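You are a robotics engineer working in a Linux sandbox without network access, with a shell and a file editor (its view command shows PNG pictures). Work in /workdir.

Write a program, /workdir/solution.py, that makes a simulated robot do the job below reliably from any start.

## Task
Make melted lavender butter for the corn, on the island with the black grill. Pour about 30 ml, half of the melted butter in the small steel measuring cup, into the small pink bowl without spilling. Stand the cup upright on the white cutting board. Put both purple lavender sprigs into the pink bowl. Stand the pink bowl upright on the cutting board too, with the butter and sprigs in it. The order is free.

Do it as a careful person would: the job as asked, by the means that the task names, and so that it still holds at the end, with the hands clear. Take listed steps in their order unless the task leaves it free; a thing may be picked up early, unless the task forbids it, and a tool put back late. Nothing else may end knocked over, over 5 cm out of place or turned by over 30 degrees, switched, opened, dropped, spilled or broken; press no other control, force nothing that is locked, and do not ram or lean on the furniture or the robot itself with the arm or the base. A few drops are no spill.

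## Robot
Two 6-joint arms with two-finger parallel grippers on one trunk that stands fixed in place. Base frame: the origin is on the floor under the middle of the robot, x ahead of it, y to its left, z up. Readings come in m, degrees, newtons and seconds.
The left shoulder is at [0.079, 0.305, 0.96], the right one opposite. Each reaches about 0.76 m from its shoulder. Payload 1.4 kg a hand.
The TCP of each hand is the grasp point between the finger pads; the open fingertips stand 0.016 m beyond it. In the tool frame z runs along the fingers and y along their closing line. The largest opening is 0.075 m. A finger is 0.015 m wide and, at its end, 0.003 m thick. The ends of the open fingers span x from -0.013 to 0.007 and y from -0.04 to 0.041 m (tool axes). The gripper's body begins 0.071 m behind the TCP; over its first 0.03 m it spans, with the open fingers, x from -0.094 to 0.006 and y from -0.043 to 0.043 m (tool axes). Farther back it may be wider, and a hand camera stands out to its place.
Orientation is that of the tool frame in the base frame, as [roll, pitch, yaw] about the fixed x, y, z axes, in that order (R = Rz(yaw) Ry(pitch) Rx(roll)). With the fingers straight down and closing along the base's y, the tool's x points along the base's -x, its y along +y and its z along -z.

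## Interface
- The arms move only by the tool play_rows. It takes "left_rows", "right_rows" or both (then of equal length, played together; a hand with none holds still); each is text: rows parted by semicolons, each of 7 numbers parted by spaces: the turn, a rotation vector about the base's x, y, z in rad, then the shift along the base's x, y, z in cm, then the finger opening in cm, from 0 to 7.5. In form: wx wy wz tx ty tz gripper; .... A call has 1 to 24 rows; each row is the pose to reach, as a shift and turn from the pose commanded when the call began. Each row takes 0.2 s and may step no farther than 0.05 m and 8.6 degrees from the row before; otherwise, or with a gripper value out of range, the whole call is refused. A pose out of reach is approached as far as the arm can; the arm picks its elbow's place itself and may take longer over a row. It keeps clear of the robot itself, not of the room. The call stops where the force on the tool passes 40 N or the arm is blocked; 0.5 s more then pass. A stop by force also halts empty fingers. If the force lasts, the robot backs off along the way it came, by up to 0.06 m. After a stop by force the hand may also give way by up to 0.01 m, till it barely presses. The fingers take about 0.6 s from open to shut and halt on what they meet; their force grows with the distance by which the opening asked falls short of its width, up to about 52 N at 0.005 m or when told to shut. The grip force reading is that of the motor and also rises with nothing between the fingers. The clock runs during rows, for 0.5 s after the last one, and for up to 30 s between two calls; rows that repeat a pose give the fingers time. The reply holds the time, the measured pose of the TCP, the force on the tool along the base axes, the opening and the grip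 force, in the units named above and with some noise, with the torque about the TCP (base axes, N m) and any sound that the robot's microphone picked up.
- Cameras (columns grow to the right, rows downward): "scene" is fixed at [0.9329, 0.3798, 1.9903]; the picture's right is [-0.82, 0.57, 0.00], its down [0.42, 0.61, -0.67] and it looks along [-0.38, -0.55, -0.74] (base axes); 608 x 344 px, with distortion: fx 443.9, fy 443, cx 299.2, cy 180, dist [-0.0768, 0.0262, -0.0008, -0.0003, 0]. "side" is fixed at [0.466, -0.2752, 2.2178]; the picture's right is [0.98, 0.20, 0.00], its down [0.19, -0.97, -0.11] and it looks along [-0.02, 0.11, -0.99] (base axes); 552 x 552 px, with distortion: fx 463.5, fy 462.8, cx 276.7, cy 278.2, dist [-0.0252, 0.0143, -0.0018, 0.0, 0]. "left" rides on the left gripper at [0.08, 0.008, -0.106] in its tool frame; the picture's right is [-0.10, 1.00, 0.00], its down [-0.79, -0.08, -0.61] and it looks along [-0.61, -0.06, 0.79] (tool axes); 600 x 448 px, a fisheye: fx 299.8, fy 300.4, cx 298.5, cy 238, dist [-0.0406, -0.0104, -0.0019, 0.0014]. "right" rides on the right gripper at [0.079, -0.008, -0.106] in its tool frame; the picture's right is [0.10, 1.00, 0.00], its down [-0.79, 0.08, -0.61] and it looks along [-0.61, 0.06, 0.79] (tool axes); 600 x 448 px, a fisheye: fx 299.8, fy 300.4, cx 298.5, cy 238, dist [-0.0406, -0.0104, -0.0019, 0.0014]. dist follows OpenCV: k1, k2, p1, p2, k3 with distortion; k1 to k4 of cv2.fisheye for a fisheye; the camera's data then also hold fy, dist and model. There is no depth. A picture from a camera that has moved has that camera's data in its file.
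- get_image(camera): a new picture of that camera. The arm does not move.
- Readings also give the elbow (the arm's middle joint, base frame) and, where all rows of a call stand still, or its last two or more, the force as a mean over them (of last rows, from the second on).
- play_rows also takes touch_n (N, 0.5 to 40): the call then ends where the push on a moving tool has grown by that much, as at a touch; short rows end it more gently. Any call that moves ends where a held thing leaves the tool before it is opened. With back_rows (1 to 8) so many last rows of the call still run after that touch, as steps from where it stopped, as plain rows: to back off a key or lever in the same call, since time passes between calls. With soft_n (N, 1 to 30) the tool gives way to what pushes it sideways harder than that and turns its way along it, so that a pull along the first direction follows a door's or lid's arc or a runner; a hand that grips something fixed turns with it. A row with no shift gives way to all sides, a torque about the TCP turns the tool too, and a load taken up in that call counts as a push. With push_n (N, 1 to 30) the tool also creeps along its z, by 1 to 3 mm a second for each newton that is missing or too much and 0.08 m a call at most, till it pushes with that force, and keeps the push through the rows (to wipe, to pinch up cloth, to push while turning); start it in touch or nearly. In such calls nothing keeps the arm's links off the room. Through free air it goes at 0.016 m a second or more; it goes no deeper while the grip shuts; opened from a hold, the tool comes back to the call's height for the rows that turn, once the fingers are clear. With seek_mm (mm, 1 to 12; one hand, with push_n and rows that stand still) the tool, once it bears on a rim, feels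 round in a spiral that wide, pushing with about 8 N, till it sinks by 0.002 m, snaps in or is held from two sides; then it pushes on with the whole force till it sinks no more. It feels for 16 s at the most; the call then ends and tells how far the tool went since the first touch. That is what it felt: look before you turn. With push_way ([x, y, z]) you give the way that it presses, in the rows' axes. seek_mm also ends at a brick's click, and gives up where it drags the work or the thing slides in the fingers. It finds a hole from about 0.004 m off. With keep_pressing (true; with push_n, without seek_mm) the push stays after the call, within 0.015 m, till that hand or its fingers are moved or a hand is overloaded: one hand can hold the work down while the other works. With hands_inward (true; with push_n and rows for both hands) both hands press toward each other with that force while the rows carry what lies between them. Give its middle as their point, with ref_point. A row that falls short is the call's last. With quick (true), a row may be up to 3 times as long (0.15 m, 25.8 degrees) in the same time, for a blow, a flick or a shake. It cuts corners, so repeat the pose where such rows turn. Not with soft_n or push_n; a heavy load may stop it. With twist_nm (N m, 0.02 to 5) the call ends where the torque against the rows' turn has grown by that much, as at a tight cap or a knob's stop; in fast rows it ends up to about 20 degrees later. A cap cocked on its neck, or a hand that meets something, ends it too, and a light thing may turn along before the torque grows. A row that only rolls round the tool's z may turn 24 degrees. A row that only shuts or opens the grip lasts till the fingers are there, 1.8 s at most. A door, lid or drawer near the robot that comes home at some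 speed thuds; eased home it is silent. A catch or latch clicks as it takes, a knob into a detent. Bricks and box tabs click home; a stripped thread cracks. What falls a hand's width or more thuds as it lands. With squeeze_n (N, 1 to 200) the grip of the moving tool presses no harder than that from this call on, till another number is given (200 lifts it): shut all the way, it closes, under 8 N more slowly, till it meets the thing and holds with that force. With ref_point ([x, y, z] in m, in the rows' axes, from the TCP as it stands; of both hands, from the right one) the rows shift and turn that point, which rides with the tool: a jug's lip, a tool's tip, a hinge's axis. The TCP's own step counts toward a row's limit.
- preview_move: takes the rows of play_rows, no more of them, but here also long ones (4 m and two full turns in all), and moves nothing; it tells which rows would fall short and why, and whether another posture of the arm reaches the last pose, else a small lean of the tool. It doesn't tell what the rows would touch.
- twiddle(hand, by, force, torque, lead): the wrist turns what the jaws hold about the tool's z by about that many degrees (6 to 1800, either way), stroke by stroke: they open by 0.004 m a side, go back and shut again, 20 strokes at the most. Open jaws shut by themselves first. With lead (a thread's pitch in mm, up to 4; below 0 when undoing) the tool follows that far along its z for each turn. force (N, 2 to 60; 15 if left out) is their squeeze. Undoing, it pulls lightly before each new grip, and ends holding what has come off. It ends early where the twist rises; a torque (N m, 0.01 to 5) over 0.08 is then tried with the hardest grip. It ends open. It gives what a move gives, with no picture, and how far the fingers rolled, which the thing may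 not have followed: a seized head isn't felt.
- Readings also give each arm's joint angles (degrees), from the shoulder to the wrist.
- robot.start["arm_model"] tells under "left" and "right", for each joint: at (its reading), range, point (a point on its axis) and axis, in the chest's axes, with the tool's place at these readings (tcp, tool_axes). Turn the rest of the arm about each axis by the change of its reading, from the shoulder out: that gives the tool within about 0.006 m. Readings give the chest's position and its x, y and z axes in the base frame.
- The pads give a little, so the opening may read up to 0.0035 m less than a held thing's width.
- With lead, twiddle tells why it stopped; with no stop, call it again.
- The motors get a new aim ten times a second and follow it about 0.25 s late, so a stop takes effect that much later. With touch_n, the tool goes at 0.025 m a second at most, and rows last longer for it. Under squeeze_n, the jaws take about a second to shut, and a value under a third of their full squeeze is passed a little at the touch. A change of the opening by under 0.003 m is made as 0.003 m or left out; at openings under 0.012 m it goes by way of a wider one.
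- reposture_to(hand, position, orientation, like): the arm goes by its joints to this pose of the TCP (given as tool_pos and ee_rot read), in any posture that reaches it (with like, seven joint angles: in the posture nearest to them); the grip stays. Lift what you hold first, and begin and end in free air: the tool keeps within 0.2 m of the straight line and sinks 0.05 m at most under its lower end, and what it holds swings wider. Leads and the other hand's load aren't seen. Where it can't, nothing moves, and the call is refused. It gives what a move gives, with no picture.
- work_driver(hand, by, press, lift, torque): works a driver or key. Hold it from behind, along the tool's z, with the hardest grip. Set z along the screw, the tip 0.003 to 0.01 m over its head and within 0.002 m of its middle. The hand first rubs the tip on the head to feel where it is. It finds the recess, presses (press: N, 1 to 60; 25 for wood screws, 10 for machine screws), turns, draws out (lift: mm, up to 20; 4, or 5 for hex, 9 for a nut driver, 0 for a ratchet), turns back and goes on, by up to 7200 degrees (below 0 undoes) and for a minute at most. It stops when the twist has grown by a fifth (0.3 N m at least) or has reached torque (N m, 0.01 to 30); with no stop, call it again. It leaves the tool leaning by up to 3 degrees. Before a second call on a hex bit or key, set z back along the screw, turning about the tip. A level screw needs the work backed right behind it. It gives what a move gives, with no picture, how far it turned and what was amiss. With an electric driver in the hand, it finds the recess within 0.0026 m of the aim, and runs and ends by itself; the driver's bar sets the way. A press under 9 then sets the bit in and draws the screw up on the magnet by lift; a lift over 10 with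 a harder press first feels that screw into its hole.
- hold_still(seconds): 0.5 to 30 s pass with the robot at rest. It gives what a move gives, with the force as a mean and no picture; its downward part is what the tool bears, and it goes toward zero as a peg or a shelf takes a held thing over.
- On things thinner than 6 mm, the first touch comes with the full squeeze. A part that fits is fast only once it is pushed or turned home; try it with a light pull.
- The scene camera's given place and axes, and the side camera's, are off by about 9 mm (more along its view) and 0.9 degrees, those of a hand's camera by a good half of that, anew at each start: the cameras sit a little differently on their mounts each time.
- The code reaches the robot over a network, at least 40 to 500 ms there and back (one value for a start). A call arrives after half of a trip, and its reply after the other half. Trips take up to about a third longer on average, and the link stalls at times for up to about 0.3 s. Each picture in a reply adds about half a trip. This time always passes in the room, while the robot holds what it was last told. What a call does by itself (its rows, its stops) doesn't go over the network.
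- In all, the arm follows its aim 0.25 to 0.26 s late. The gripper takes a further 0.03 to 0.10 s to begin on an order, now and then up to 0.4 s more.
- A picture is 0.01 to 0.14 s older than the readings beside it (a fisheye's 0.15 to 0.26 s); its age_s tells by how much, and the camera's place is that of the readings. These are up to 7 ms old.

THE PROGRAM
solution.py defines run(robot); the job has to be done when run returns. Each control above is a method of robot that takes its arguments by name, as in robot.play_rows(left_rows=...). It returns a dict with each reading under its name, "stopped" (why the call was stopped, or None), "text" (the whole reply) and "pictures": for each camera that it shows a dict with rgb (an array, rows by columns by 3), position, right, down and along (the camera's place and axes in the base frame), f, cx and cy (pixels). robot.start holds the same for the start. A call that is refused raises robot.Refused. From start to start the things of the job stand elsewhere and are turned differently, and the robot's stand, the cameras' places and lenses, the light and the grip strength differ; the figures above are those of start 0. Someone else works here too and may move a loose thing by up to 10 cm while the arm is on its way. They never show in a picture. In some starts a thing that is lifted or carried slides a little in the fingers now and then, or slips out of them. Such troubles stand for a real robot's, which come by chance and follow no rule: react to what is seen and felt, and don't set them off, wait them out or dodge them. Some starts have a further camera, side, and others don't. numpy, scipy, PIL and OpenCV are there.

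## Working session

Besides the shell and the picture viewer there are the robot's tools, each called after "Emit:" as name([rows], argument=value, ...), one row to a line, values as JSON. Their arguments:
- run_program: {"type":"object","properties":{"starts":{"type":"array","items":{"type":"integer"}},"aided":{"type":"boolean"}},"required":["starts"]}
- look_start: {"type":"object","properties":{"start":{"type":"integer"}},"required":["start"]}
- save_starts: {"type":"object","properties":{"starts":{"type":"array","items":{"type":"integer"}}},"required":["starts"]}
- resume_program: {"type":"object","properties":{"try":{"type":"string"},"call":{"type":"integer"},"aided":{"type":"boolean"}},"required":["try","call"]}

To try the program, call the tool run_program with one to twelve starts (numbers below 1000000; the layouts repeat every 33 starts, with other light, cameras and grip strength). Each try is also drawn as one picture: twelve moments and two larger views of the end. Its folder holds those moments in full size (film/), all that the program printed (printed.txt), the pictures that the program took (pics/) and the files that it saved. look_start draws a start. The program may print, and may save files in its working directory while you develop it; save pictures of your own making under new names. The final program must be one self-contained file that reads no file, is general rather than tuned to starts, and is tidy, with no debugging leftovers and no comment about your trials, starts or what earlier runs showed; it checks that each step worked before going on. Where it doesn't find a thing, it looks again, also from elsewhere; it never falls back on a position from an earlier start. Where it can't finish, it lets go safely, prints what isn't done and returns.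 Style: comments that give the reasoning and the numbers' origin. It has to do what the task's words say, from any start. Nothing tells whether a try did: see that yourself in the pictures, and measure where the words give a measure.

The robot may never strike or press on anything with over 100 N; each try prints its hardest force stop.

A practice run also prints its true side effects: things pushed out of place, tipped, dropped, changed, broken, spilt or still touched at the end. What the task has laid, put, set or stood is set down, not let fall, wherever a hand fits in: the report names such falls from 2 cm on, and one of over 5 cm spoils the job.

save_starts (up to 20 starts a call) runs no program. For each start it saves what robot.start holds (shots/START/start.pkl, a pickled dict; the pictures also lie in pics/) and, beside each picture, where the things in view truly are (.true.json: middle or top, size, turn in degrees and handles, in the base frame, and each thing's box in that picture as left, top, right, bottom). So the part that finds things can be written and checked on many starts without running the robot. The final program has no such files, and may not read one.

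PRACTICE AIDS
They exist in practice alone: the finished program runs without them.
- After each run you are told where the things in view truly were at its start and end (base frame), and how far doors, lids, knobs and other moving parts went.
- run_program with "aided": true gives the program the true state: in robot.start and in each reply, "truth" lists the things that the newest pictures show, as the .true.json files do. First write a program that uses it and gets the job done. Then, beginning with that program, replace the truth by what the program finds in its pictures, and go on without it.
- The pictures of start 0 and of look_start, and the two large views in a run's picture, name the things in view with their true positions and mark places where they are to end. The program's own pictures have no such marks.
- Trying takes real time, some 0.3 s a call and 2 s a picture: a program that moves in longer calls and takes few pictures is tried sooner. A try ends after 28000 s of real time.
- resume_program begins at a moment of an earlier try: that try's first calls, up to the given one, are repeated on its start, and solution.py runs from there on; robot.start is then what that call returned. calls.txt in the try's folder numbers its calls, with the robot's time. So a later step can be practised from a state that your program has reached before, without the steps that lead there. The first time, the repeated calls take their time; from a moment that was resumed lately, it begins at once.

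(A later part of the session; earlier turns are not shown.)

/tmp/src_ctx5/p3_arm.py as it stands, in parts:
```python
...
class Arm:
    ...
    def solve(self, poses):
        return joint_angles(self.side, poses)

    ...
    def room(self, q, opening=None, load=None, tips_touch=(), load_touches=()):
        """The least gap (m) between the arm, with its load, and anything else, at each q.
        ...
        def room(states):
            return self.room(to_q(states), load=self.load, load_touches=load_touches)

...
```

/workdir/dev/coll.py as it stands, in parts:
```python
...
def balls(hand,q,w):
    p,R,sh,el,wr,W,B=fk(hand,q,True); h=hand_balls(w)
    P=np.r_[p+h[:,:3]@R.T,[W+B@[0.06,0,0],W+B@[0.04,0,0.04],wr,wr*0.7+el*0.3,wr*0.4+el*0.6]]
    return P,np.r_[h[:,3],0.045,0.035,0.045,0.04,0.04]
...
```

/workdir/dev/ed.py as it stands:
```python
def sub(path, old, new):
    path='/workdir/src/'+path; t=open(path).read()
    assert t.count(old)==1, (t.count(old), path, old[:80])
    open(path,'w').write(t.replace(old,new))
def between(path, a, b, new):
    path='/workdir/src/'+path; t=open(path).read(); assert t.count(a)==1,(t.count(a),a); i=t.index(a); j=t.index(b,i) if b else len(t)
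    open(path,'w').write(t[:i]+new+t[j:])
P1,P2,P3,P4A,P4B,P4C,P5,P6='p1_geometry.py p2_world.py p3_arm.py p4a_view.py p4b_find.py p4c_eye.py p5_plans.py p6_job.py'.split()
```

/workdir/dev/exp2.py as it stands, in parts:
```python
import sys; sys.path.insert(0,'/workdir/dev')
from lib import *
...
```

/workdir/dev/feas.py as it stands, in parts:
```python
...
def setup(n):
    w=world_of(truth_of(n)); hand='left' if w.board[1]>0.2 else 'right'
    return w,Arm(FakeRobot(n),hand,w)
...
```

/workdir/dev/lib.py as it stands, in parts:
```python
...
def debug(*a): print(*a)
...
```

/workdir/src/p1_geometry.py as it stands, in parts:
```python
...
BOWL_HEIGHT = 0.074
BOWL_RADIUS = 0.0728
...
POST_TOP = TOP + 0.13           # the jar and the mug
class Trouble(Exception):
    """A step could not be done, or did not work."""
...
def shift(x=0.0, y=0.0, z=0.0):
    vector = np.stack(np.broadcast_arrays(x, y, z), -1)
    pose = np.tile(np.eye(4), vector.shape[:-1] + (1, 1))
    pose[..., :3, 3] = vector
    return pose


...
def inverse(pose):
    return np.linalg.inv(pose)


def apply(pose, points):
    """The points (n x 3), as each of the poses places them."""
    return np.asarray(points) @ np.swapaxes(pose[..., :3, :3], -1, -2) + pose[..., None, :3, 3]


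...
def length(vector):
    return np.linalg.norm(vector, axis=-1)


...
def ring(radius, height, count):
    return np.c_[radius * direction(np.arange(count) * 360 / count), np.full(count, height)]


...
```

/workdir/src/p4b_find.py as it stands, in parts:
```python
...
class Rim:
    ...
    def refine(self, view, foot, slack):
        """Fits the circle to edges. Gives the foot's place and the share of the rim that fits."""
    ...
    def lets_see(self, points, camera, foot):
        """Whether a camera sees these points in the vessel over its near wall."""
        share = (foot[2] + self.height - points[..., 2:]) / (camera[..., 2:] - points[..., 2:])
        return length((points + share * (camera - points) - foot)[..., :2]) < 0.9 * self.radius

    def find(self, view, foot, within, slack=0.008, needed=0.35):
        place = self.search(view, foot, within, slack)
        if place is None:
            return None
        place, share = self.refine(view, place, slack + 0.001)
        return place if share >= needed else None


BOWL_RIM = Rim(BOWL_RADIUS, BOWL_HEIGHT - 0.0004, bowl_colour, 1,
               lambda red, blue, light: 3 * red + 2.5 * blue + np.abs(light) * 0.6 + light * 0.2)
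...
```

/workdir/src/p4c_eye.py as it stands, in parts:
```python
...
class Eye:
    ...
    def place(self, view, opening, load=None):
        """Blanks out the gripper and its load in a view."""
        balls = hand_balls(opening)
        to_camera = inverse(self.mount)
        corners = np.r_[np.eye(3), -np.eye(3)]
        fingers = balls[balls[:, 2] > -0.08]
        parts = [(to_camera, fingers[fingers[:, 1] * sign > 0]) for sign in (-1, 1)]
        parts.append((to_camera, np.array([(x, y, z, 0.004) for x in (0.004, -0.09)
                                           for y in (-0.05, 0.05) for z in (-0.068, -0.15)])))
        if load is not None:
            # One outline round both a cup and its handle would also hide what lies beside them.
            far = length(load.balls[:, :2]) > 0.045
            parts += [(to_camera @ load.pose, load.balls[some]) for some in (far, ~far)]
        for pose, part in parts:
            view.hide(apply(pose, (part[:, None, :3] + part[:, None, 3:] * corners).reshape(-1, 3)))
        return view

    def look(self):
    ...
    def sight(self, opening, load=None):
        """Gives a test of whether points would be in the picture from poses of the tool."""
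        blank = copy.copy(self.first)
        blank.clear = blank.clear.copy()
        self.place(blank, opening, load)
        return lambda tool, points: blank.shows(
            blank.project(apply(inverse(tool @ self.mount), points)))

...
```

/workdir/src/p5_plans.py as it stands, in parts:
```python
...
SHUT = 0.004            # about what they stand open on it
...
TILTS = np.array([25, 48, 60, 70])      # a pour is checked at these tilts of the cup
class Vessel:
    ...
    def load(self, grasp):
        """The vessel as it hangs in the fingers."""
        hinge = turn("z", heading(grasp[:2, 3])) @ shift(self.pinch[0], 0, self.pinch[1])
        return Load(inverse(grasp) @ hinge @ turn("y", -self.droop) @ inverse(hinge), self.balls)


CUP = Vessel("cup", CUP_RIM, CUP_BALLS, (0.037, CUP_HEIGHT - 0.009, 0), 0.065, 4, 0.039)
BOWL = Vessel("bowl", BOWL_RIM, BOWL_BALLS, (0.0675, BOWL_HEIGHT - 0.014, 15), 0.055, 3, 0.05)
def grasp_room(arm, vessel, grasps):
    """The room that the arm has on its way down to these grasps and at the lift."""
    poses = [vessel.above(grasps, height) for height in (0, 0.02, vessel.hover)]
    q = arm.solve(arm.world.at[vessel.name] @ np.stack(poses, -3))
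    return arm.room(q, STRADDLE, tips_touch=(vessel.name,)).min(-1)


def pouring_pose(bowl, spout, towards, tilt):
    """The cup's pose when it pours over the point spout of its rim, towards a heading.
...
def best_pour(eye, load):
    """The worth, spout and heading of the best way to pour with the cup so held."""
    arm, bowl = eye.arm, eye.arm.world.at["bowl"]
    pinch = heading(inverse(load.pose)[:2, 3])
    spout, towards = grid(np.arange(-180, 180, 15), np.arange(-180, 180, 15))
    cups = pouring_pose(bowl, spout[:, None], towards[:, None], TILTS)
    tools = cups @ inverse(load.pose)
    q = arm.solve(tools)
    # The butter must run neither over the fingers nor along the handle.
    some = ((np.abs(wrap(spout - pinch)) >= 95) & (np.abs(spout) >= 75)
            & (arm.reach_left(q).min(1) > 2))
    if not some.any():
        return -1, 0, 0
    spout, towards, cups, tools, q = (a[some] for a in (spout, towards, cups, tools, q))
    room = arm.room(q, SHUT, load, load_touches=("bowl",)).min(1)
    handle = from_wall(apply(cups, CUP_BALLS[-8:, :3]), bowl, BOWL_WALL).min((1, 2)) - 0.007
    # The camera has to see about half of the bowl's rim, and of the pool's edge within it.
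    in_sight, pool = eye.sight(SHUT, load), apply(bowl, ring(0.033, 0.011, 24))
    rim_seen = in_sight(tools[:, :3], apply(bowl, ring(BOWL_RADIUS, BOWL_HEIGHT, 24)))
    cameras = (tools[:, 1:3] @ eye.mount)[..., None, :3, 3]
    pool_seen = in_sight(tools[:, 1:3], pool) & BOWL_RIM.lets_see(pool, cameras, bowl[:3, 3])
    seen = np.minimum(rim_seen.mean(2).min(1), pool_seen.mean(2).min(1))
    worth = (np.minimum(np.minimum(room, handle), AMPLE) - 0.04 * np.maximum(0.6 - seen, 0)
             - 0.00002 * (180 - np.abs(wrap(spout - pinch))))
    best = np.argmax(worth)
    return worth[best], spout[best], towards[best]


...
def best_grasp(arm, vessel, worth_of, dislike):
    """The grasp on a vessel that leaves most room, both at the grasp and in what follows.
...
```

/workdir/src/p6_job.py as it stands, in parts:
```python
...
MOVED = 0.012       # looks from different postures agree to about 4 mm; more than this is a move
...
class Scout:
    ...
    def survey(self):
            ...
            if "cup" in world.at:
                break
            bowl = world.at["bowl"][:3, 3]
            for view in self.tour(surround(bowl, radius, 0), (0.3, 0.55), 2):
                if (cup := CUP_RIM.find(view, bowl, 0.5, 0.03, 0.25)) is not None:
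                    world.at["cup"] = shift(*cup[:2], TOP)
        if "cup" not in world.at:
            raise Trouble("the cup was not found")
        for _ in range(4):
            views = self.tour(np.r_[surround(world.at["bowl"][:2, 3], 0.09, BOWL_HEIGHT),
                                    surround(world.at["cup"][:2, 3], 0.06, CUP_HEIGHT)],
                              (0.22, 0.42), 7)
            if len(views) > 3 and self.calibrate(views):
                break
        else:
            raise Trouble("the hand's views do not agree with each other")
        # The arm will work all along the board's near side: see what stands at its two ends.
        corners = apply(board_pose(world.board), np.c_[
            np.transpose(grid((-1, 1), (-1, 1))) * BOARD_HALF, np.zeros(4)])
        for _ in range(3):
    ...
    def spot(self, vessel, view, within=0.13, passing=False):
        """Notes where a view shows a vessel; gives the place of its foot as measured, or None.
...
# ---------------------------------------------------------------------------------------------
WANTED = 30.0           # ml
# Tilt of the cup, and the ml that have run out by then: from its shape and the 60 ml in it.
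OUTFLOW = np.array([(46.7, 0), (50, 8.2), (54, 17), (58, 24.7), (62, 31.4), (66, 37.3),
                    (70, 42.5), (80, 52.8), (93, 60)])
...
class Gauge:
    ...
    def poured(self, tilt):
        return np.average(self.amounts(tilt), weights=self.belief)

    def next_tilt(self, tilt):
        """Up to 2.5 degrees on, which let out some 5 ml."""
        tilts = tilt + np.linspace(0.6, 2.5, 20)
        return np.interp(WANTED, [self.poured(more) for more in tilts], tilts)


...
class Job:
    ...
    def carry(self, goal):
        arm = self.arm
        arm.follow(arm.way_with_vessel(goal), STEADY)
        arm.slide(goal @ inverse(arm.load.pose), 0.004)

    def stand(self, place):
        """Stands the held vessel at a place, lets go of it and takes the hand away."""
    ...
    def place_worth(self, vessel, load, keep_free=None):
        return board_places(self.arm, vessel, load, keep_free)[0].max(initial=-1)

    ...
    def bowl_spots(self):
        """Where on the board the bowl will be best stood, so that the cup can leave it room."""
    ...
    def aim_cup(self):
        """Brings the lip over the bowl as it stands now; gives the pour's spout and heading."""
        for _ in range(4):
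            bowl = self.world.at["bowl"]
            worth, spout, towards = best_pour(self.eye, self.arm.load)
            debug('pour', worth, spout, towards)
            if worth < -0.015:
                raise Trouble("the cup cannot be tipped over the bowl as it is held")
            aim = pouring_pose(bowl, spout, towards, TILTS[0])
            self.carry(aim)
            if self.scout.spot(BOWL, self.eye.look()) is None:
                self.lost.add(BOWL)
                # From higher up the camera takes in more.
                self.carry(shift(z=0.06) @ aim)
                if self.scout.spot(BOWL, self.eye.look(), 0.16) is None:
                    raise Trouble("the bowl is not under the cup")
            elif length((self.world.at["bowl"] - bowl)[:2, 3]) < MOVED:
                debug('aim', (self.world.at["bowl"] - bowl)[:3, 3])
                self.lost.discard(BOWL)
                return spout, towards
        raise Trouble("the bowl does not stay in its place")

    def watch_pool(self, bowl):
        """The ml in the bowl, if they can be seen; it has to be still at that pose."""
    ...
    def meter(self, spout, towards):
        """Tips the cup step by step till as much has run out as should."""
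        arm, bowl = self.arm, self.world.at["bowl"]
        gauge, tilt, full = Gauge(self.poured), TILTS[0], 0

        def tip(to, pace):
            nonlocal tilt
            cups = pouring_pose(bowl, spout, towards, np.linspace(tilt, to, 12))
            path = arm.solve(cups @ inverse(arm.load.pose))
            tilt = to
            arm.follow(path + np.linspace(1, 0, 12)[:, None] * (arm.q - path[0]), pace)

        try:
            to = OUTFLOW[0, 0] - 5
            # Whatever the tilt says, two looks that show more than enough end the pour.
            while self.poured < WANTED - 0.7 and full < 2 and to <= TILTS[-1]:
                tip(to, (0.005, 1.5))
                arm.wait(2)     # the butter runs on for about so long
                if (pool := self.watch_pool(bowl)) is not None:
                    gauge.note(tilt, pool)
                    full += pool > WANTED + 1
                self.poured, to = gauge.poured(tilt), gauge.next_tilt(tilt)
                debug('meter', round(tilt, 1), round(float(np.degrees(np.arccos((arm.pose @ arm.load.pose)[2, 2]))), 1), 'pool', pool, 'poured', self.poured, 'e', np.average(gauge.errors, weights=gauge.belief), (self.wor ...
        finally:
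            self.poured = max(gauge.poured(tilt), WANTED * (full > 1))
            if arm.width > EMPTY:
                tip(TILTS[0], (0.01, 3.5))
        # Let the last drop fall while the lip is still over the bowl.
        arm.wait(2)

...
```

View /tmp/show.png

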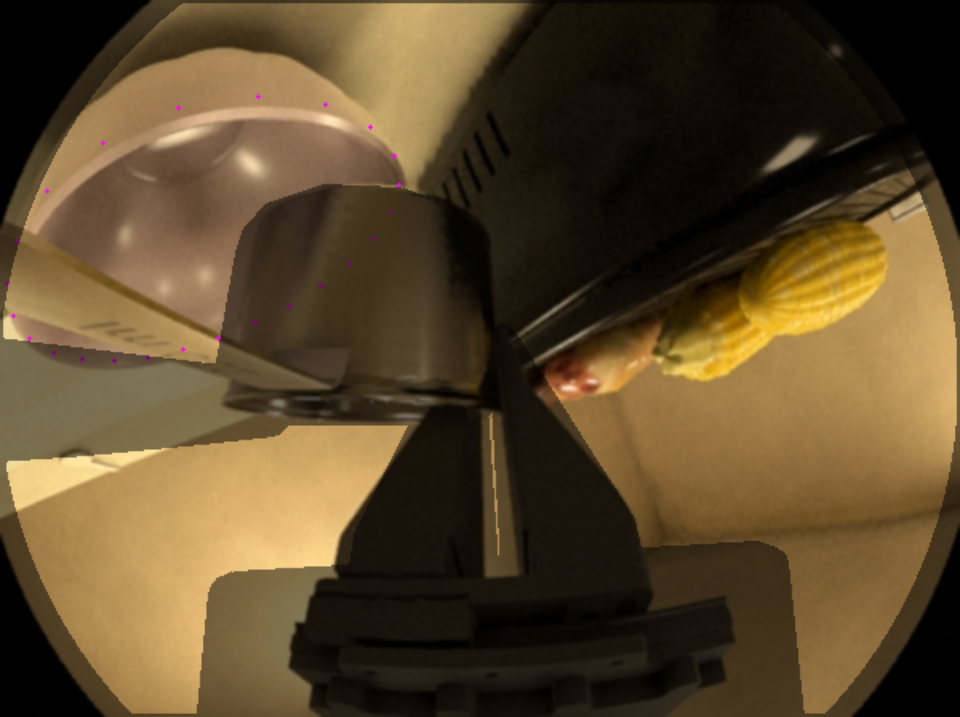

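```bash
cd /workdir/dev; cat > /tmp/ed2.py <<'EOF'
import sys; sys.path.insert(0,'/workdir/dev')
from ed import *
sub(P4C,'''            # One outline round both a cup and its handle would also hide what lies beside them.
            far = length(load.balls[:, :2]) > 0.045
            parts += [(to_camera @ load.pose, load.balls[some]) for some in (far, ~far)]
''','''            # One outline round both a cup and its handle would also hide what lies beside them.
            # What sticks out far swings by some mm with the load's seat in the fingers.
            far = length(load.balls[:, :2]) > 0.045
            parts += [(to_camera @ load.pose, part)
                      for part in (load.balls[~far], load.balls[far] + [0, 0, 0, 0.006])]
''')
sub(P4B,'''        place, share = self.refine(view, place, slack + 0.001)
        return place if share >= needed else None
''','''        # In a flat view of half a rim, the old place may be the better one to fit from.
        starts = (place, foot) if length(place - foot) < 0.015 else (place,)
        place, share = max((self.refine(view, start, slack + 0.001) for start in starts),
                           key=lambda fit: fit[1])
        return place if share >= needed else None
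''')
between(P6,'''            aim = pouring_pose(bowl, spout, towards, TILTS[0])''','''        raise Trouble("the bowl does not stay in its place")

    def watch_pool''','''            # If the cup hides the rim, it looks again tipped a little further and from higher up.
            aims = (shift(z=np.array([0, 0, 0.03, 0.06]))
                    @ pouring_pose(bowl, spout, towards, TILTS[0] + np.array([0, 9, 0, 0])))
            for aim in aims[arm.room(arm.solve(aims @ inverse(arm.load.pose)), load=arm.load) > 0]:
                self.carry(aim)
                if self.scout.spot(BOWL, self.eye.look()) is not None:
                    break
            else:
                self.lost.add(BOWL)
                raise Trouble("the bowl is not under the cup")
            debug('aim', (self.world.at["bowl"] - bowl)[:3, 3])
            if length((self.world.at["bowl"] - bowl)[:2, 3]) < MOVED:
                return spout, towards
''')
sub(P6,'''        for _ in range(4):
            bowl = self.world.at["bowl"]
            worth, spout, towards = best_pour(self.eye, self.arm.load)
''','''        arm = self.arm
        for _ in range(4):
            bowl = self.world.at["bowl"]
            worth, spout, towards = best_pour(self.eye, arm.load)
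''')
sub(P5,'- 0.04 * np.maximum(0.6 - seen, 0)','- 0.05 * np.maximum(0.65 - seen, 0)')
sub(P6,'''WANTED = 30.0           # ml
''','''WANTED = 30.0           # ml
TRICKLE = 1.0           # ml that still run out after the last look, while the cup tips back
''')
sub(P6,'return np.interp(WANTED, [self.poured(more) for more in tilts], tilts)','return np.interp(WANTED - TRICKLE, [self.poured(more) for more in tilts], tilts)')
sub(P6,'while self.poured < WANTED - 0.7 and','while self.poured < WANTED - TRICKLE - 0.7 and')
EOF
python3 /tmp/ed2.py; cat feas.py
```

```text
from lib import *
class FakeRobot:
    def __init__(s,n): s.start=pickle.load(open(f'{ROOT}/shots/{n}/start.pkl','rb'))
def setup(n):
    w=world_of(truth_of(n)); hand='left' if w.board[1]>0.2 else 'right'
    return w,Arm(FakeRobot(n),hand,w)
if __name__=='__main__':
  for n in range(33):
    t0=time.time(); w,arm=setup(n); cup=w.cup
    around,pitch,facing=grid(np.arange(-180,180,15),[10,20,30,40,50],[0,180])
    G=wall_grasps(0.037,CUP_HEIGHT-0.006,0,around,pitch,facing); T=cup@G
    q=arm.solve(np.stack([T,hover_over(T,cup,0)],1))
    room=arm.room(q,STRADDLE,tips_touch=('cup',)).min(1)
    ks=np.where(room>0.008)[0]; w.cup=None; res=[]
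    for k in ks:
        held=inverse(G[k]); sp,tw,r=best_pours(arm,held,w.bowl)
        if not len(r) or r[0]<0.008: continue
        pl,r2,ins=best_places(arm,held,CUP_BALLS,0.039)
        if not len(r2): continue
        res.append((min(room[k],r[0],r2[0]),k,sp[0],tw[0],room[k],r[0],r2[0],ins[0]))
    res.sort(reverse=True)
    f=heading(cup[:2,3]-shoulder(arm.side)[:2])
    if res:
        m,k,sp,tw,a,b,c,ins=res[0]
        print(n,len(ks),sum(r[0]>0.01 for r in res),f'handle rel {wrap(heading(cup[:2,0])-f):.0f} pinch rel {wrap(around[k]+heading(cup[:2,0])-f):.0f} pitch {pitch[k]} spout-pinch {wrap(sp-around[k]):.0f} towards {tw}',np.round([a,b,c,ins],3),f'{time.time()-t0:.1f}s')
    else: print(n,len(ks),'NONE')
```

```bash
cd /workdir/dev; cat > t_feas.py <<'EOF'
from feas import *
import lib,sys,warnings
warnings.simplefilter('ignore')
lib.debug=lambda *a:None
for n in range(int(sys.argv[1]),33,2):
    t0=time.time(); w,arm=setup(n); w.posts=[np.r_[w.board[:2]+[-0.191,-0.207],0.04,POST_TOP],np.r_[w.board[:2]+[-0.09,-0.358],0.065,POST_TOP]]
    job=Job(arm.robot); job.world=w; job.arm=arm; job.eye=eye=Eye(arm.robot,arm)
    spots=job.bowl_spots()
    def worth_of(load, needed):
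        worth = best_pour(eye, load)[0]
        return worth if worth < needed else min(worth, job.place_worth(CUP, load, spots))
    g=best_grasp(arm,CUP,worth_of,np.zeros_like); r=grasp_room(arm,CUP,g); load=CUP.load(g); cup=w.at.pop('cup')
    worth,sp,tw=best_pour(eye,load); bowl=w.at['bowl']
    tools=pouring_pose(bowl,sp,tw,TILTS)@inverse(load.pose); see=eye.sight(SHUT,load)
    rim=see(tools,apply(bowl,ring(BOWL_RADIUS,BOWL_HEIGHT,24))).mean(1); pool=apply(bowl,ring(0.033,0.011,24))
    ps=(see(tools,pool)&BOWL_RIM.lets_see(pool,(tools@eye.mount)[:,None,:3,3],bowl[:3,3])).mean(1)
    print(n,f'grasp {r:.3f} pour {worth:.3f} room {arm.room(arm.solve(tools),SHUT,load,load_touches=("bowl",)).min():.3f} place {job.place_worth(CUP,load,spots):.3f} spots {None if spots is None else len(spots)}','rim',rim.round(2),'pool',ps.round(2),f'{time.time()-t0:.1f}s',flush=True)
EOF
(python3 t_feas.py 0 > /tmp/f0.txt &  python3 t_feas.py 1 > /tmp/f1.txt; wait); sort -n /tmp/f0.txt /tmp/f1.txt
```

```text
Traceback (most recent call last):
  File "/workdir/dev/t_feas.py", line 7, in <module>
    job=Job(arm.robot); job.world=w; job.arm=arm; job.eye=eye=Eye(arm.robot,arm)
  File "/workdir/src/p6_job.py", line 330, in __init__
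    self.troubles = (Trouble, robot.Refused)
                              ^^^^^^^^^^^^^
AttributeError: 'FakeRobot' object has no attribute 'Refused'
Traceback (most recent call last):
  File "/workdir/dev/t_feas.py", line 7, in <module>
    job=Job(arm.robot); job.world=w; job.arm=arm; job.eye=eye=Eye(arm.robot,arm)
  File "/workdir/src/p6_job.py", line 330, in __init__
    self.troubles = (Trouble, robot.Refused)
                              ^^^^^^^^^^^^^
AttributeError: 'FakeRobot' object has no attribute 'Refused'
```

```bash
cd /workdir/dev; sed -i 's/^class FakeRobot:/class FakeRobot:\n    Refused=KeyError/' feas.py; (python3 t_feas.py 0 > /tmp/f0.txt &  python3 t_feas.py 1 > /tmp/f1.txt; wait); sort -n /tmp/f0.txt /tmp/f1.txt
```

```text
0 grasp 0.012 pour 0.022 room 0.030 place 0.015 spots 4 rim [0.67 0.67 0.71 0.75] pool [0.62 0.71 0.75 0.79] 1.7s
1 grasp 0.012 pour 0.020 room 0.030 place 0.020 spots 7 rim [0.62 0.67 0.71 0.71] pool [0.71 1.   1.   1.  ] 1.2s
2 grasp 0.009 pour 0.017 room 0.042 place 0.010 spots 1 rim [0.58 0.62 0.71 0.75] pool [0.5  0.54 0.54 0.58] 1.9s
3 grasp 0.012 pour 0.022 room 0.040 place 0.011 spots 3 rim [0.67 0.67 0.71 0.75] pool [0.62 0.71 0.75 0.79] 2.8s
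4 grasp 0.009 pour 0.022 room 0.034 place 0.008 spots 1 rim [0.67 0.67 0.71 0.75] pool [0.5  0.71 0.79 1.  ] 2.1s
5 grasp 0.012 pour 0.017 room 0.033 place 0.019 spots 2 rim [0.62 0.54 0.67 0.71] pool [0.67 0.71 0.67 0.71] 0.9s
6 grasp 0.009 pour 0.017 room 0.042 place 0.010 spots 1 rim [0.62 0.62 0.71 0.75] pool [0.5  0.54 0.54 0.58] 1.8s
7 grasp 0.009 pour 0.019 room 0.028 place 0.014 spots 5 rim [0.71 0.67 0.71 0.75] pool [0.46 0.58 0.62 0.67] 0.9s
8 grasp 0.012 pour 0.022 room 0.030 place 0.015 spots 4 rim [0.67 0.67 0.71 0.75] pool [0.62 0.71 0.75 0.83] 1.9s
9 grasp 0.009 pour 0.017 room 0.039 place 0.008 spots 3 rim [0.62 0.58 0.62 0.71] pool [0.5  0.54 0.54 0.58] 1.5s
10 grasp 0.009 pour 0.019 room 0.035 place 0.010 spots 1 rim [0.71 0.67 0.71 0.75] pool [0.46 0.58 0.62 0.71] 1.7s
11 grasp 0.012 pour 0.022 room 0.028 place 0.021 spots 8 rim [0.67 0.67 0.71 0.75] pool [0.62 0.71 0.75 0.79] 1.3s
12 grasp 0.009 pour 0.022 room 0.037 place 0.014 spots 1 rim [0.67 0.67 0.71 0.75] pool [0.5  0.71 0.83 1.  ] 3.0s
13 grasp 0.012 pour 0.022 room 0.025 place 0.019 spots 3 rim [0.67 0.67 0.71 0.75] pool [0.62 0.71 0.75 0.79] 1.9s
14 grasp 0.012 pour 0.022 room 0.053 place 0.019 spots 6 rim [0.67 0.67 0.71 0.75] pool [0.62 0.71 0.75 0.79] 1.4s
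15 grasp 0.009 pour 0.022 room 0.034 place 0.008 spots 1 rim [0.67 0.67 0.71 0.75] pool [0.5  0.71 0.83 1.  ] 2.4s
16 grasp 0.009 pour 0.022 room 0.034 place 0.013 spots 1 rim [0.67 0.67 0.71 0.75] pool [0.54 0.75 0.92 1.  ] 2.8s
17 grasp 0.012 pour 0.022 room 0.040 place 0.011 spots 3 rim [0.67 0.67 0.71 0.75] pool [0.62 0.71 0.75 0.79] 2.0s
18 grasp 0.009 pour 0.019 room 0.035 place 0.010 spots 1 rim [0.75 0.67 0.71 0.75] pool [0.46 0.58 0.62 0.71] 1.7s
19 grasp 0.012 pour 0.020 room 0.022 place 0.014 spots 5 rim [0.62 0.67 0.71 0.71] pool [0.71 1.   1.   1.  ] 1.7s
20 grasp 0.009 pour 0.017 room 0.042 place 0.008 spots 1 rim [0.62 0.62 0.71 0.75] pool [0.5  0.54 0.54 0.58] 1.3s
21 grasp 0.012 pour 0.011 room 0.012 place 0.019 spots 6 rim [0.62 0.67 0.71 0.71] pool [0.71 1.   1.   1.  ] 1.3s
22 grasp 0.012 pour 0.008 room 0.025 place 0.014 spots 3 rim [0.38 0.58 0.62 0.62] pool [0.54 0.67 0.54 0.67] 1.9s
23 grasp 0.012 pour 0.022 room 0.062 place 0.009 spots 3 rim [0.67 0.67 0.71 0.75] pool [0.62 0.71 0.75 0.83] 1.9s
24 grasp 0.012 pour 0.017 room 0.029 place 0.015 spots 4 rim [0.58 0.54 0.62 0.71] pool [0.67 0.71 0.67 0.71] 1.3s
25 grasp 0.012 pour 0.020 room 0.024 place 0.011 spots 4 rim [0.62 0.67 0.71 0.71] pool [0.71 1.   1.   1.  ] 1.6s
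26 grasp 0.009 pour 0.017 room 0.034 place 0.010 spots 3 rim [0.62 0.58 0.62 0.71] pool [0.5  0.54 0.54 0.58] 2.0s
27 grasp 0.009 pour 0.014 room 0.034 place 0.010 spots 3 rim [0.62 0.58 0.71 0.75] pool [0.5  0.5  0.54 0.58] 1.9s
28 grasp 0.012 pour 0.022 room 0.040 place 0.011 spots 3 rim [0.67 0.67 0.71 0.75] pool [0.62 0.71 0.75 0.79] 1.5s
29 grasp 0.009 pour 0.022 room 0.031 place 0.014 spots 1 rim [0.67 0.67 0.71 0.75] pool [0.54 0.75 0.92 1.  ] 2.1s
30 grasp 0.012 pour 0.020 room 0.034 place 0.011 spots 3 rim [0.62 0.67 0.71 0.71] pool [0.71 1.   1.   1.  ] 1.4s
31 grasp 0.012 pour 0.022 room 0.024 place 0.021 spots 8 rim [0.67 0.67 0.71 0.75] pool [0.62 0.71 0.75 0.79] 1.4s
32 grasp 0.012 pour 0.020 room 0.023 place 0.009 spots 3 rim [0.62 0.67 0.71 0.71] pool [0.71 1.   1.   1.  ] 1.6s
```

```bash
cd /workdir; python3 dev/build.py; python3 -c "import solution"
```

```text
(no output)
```

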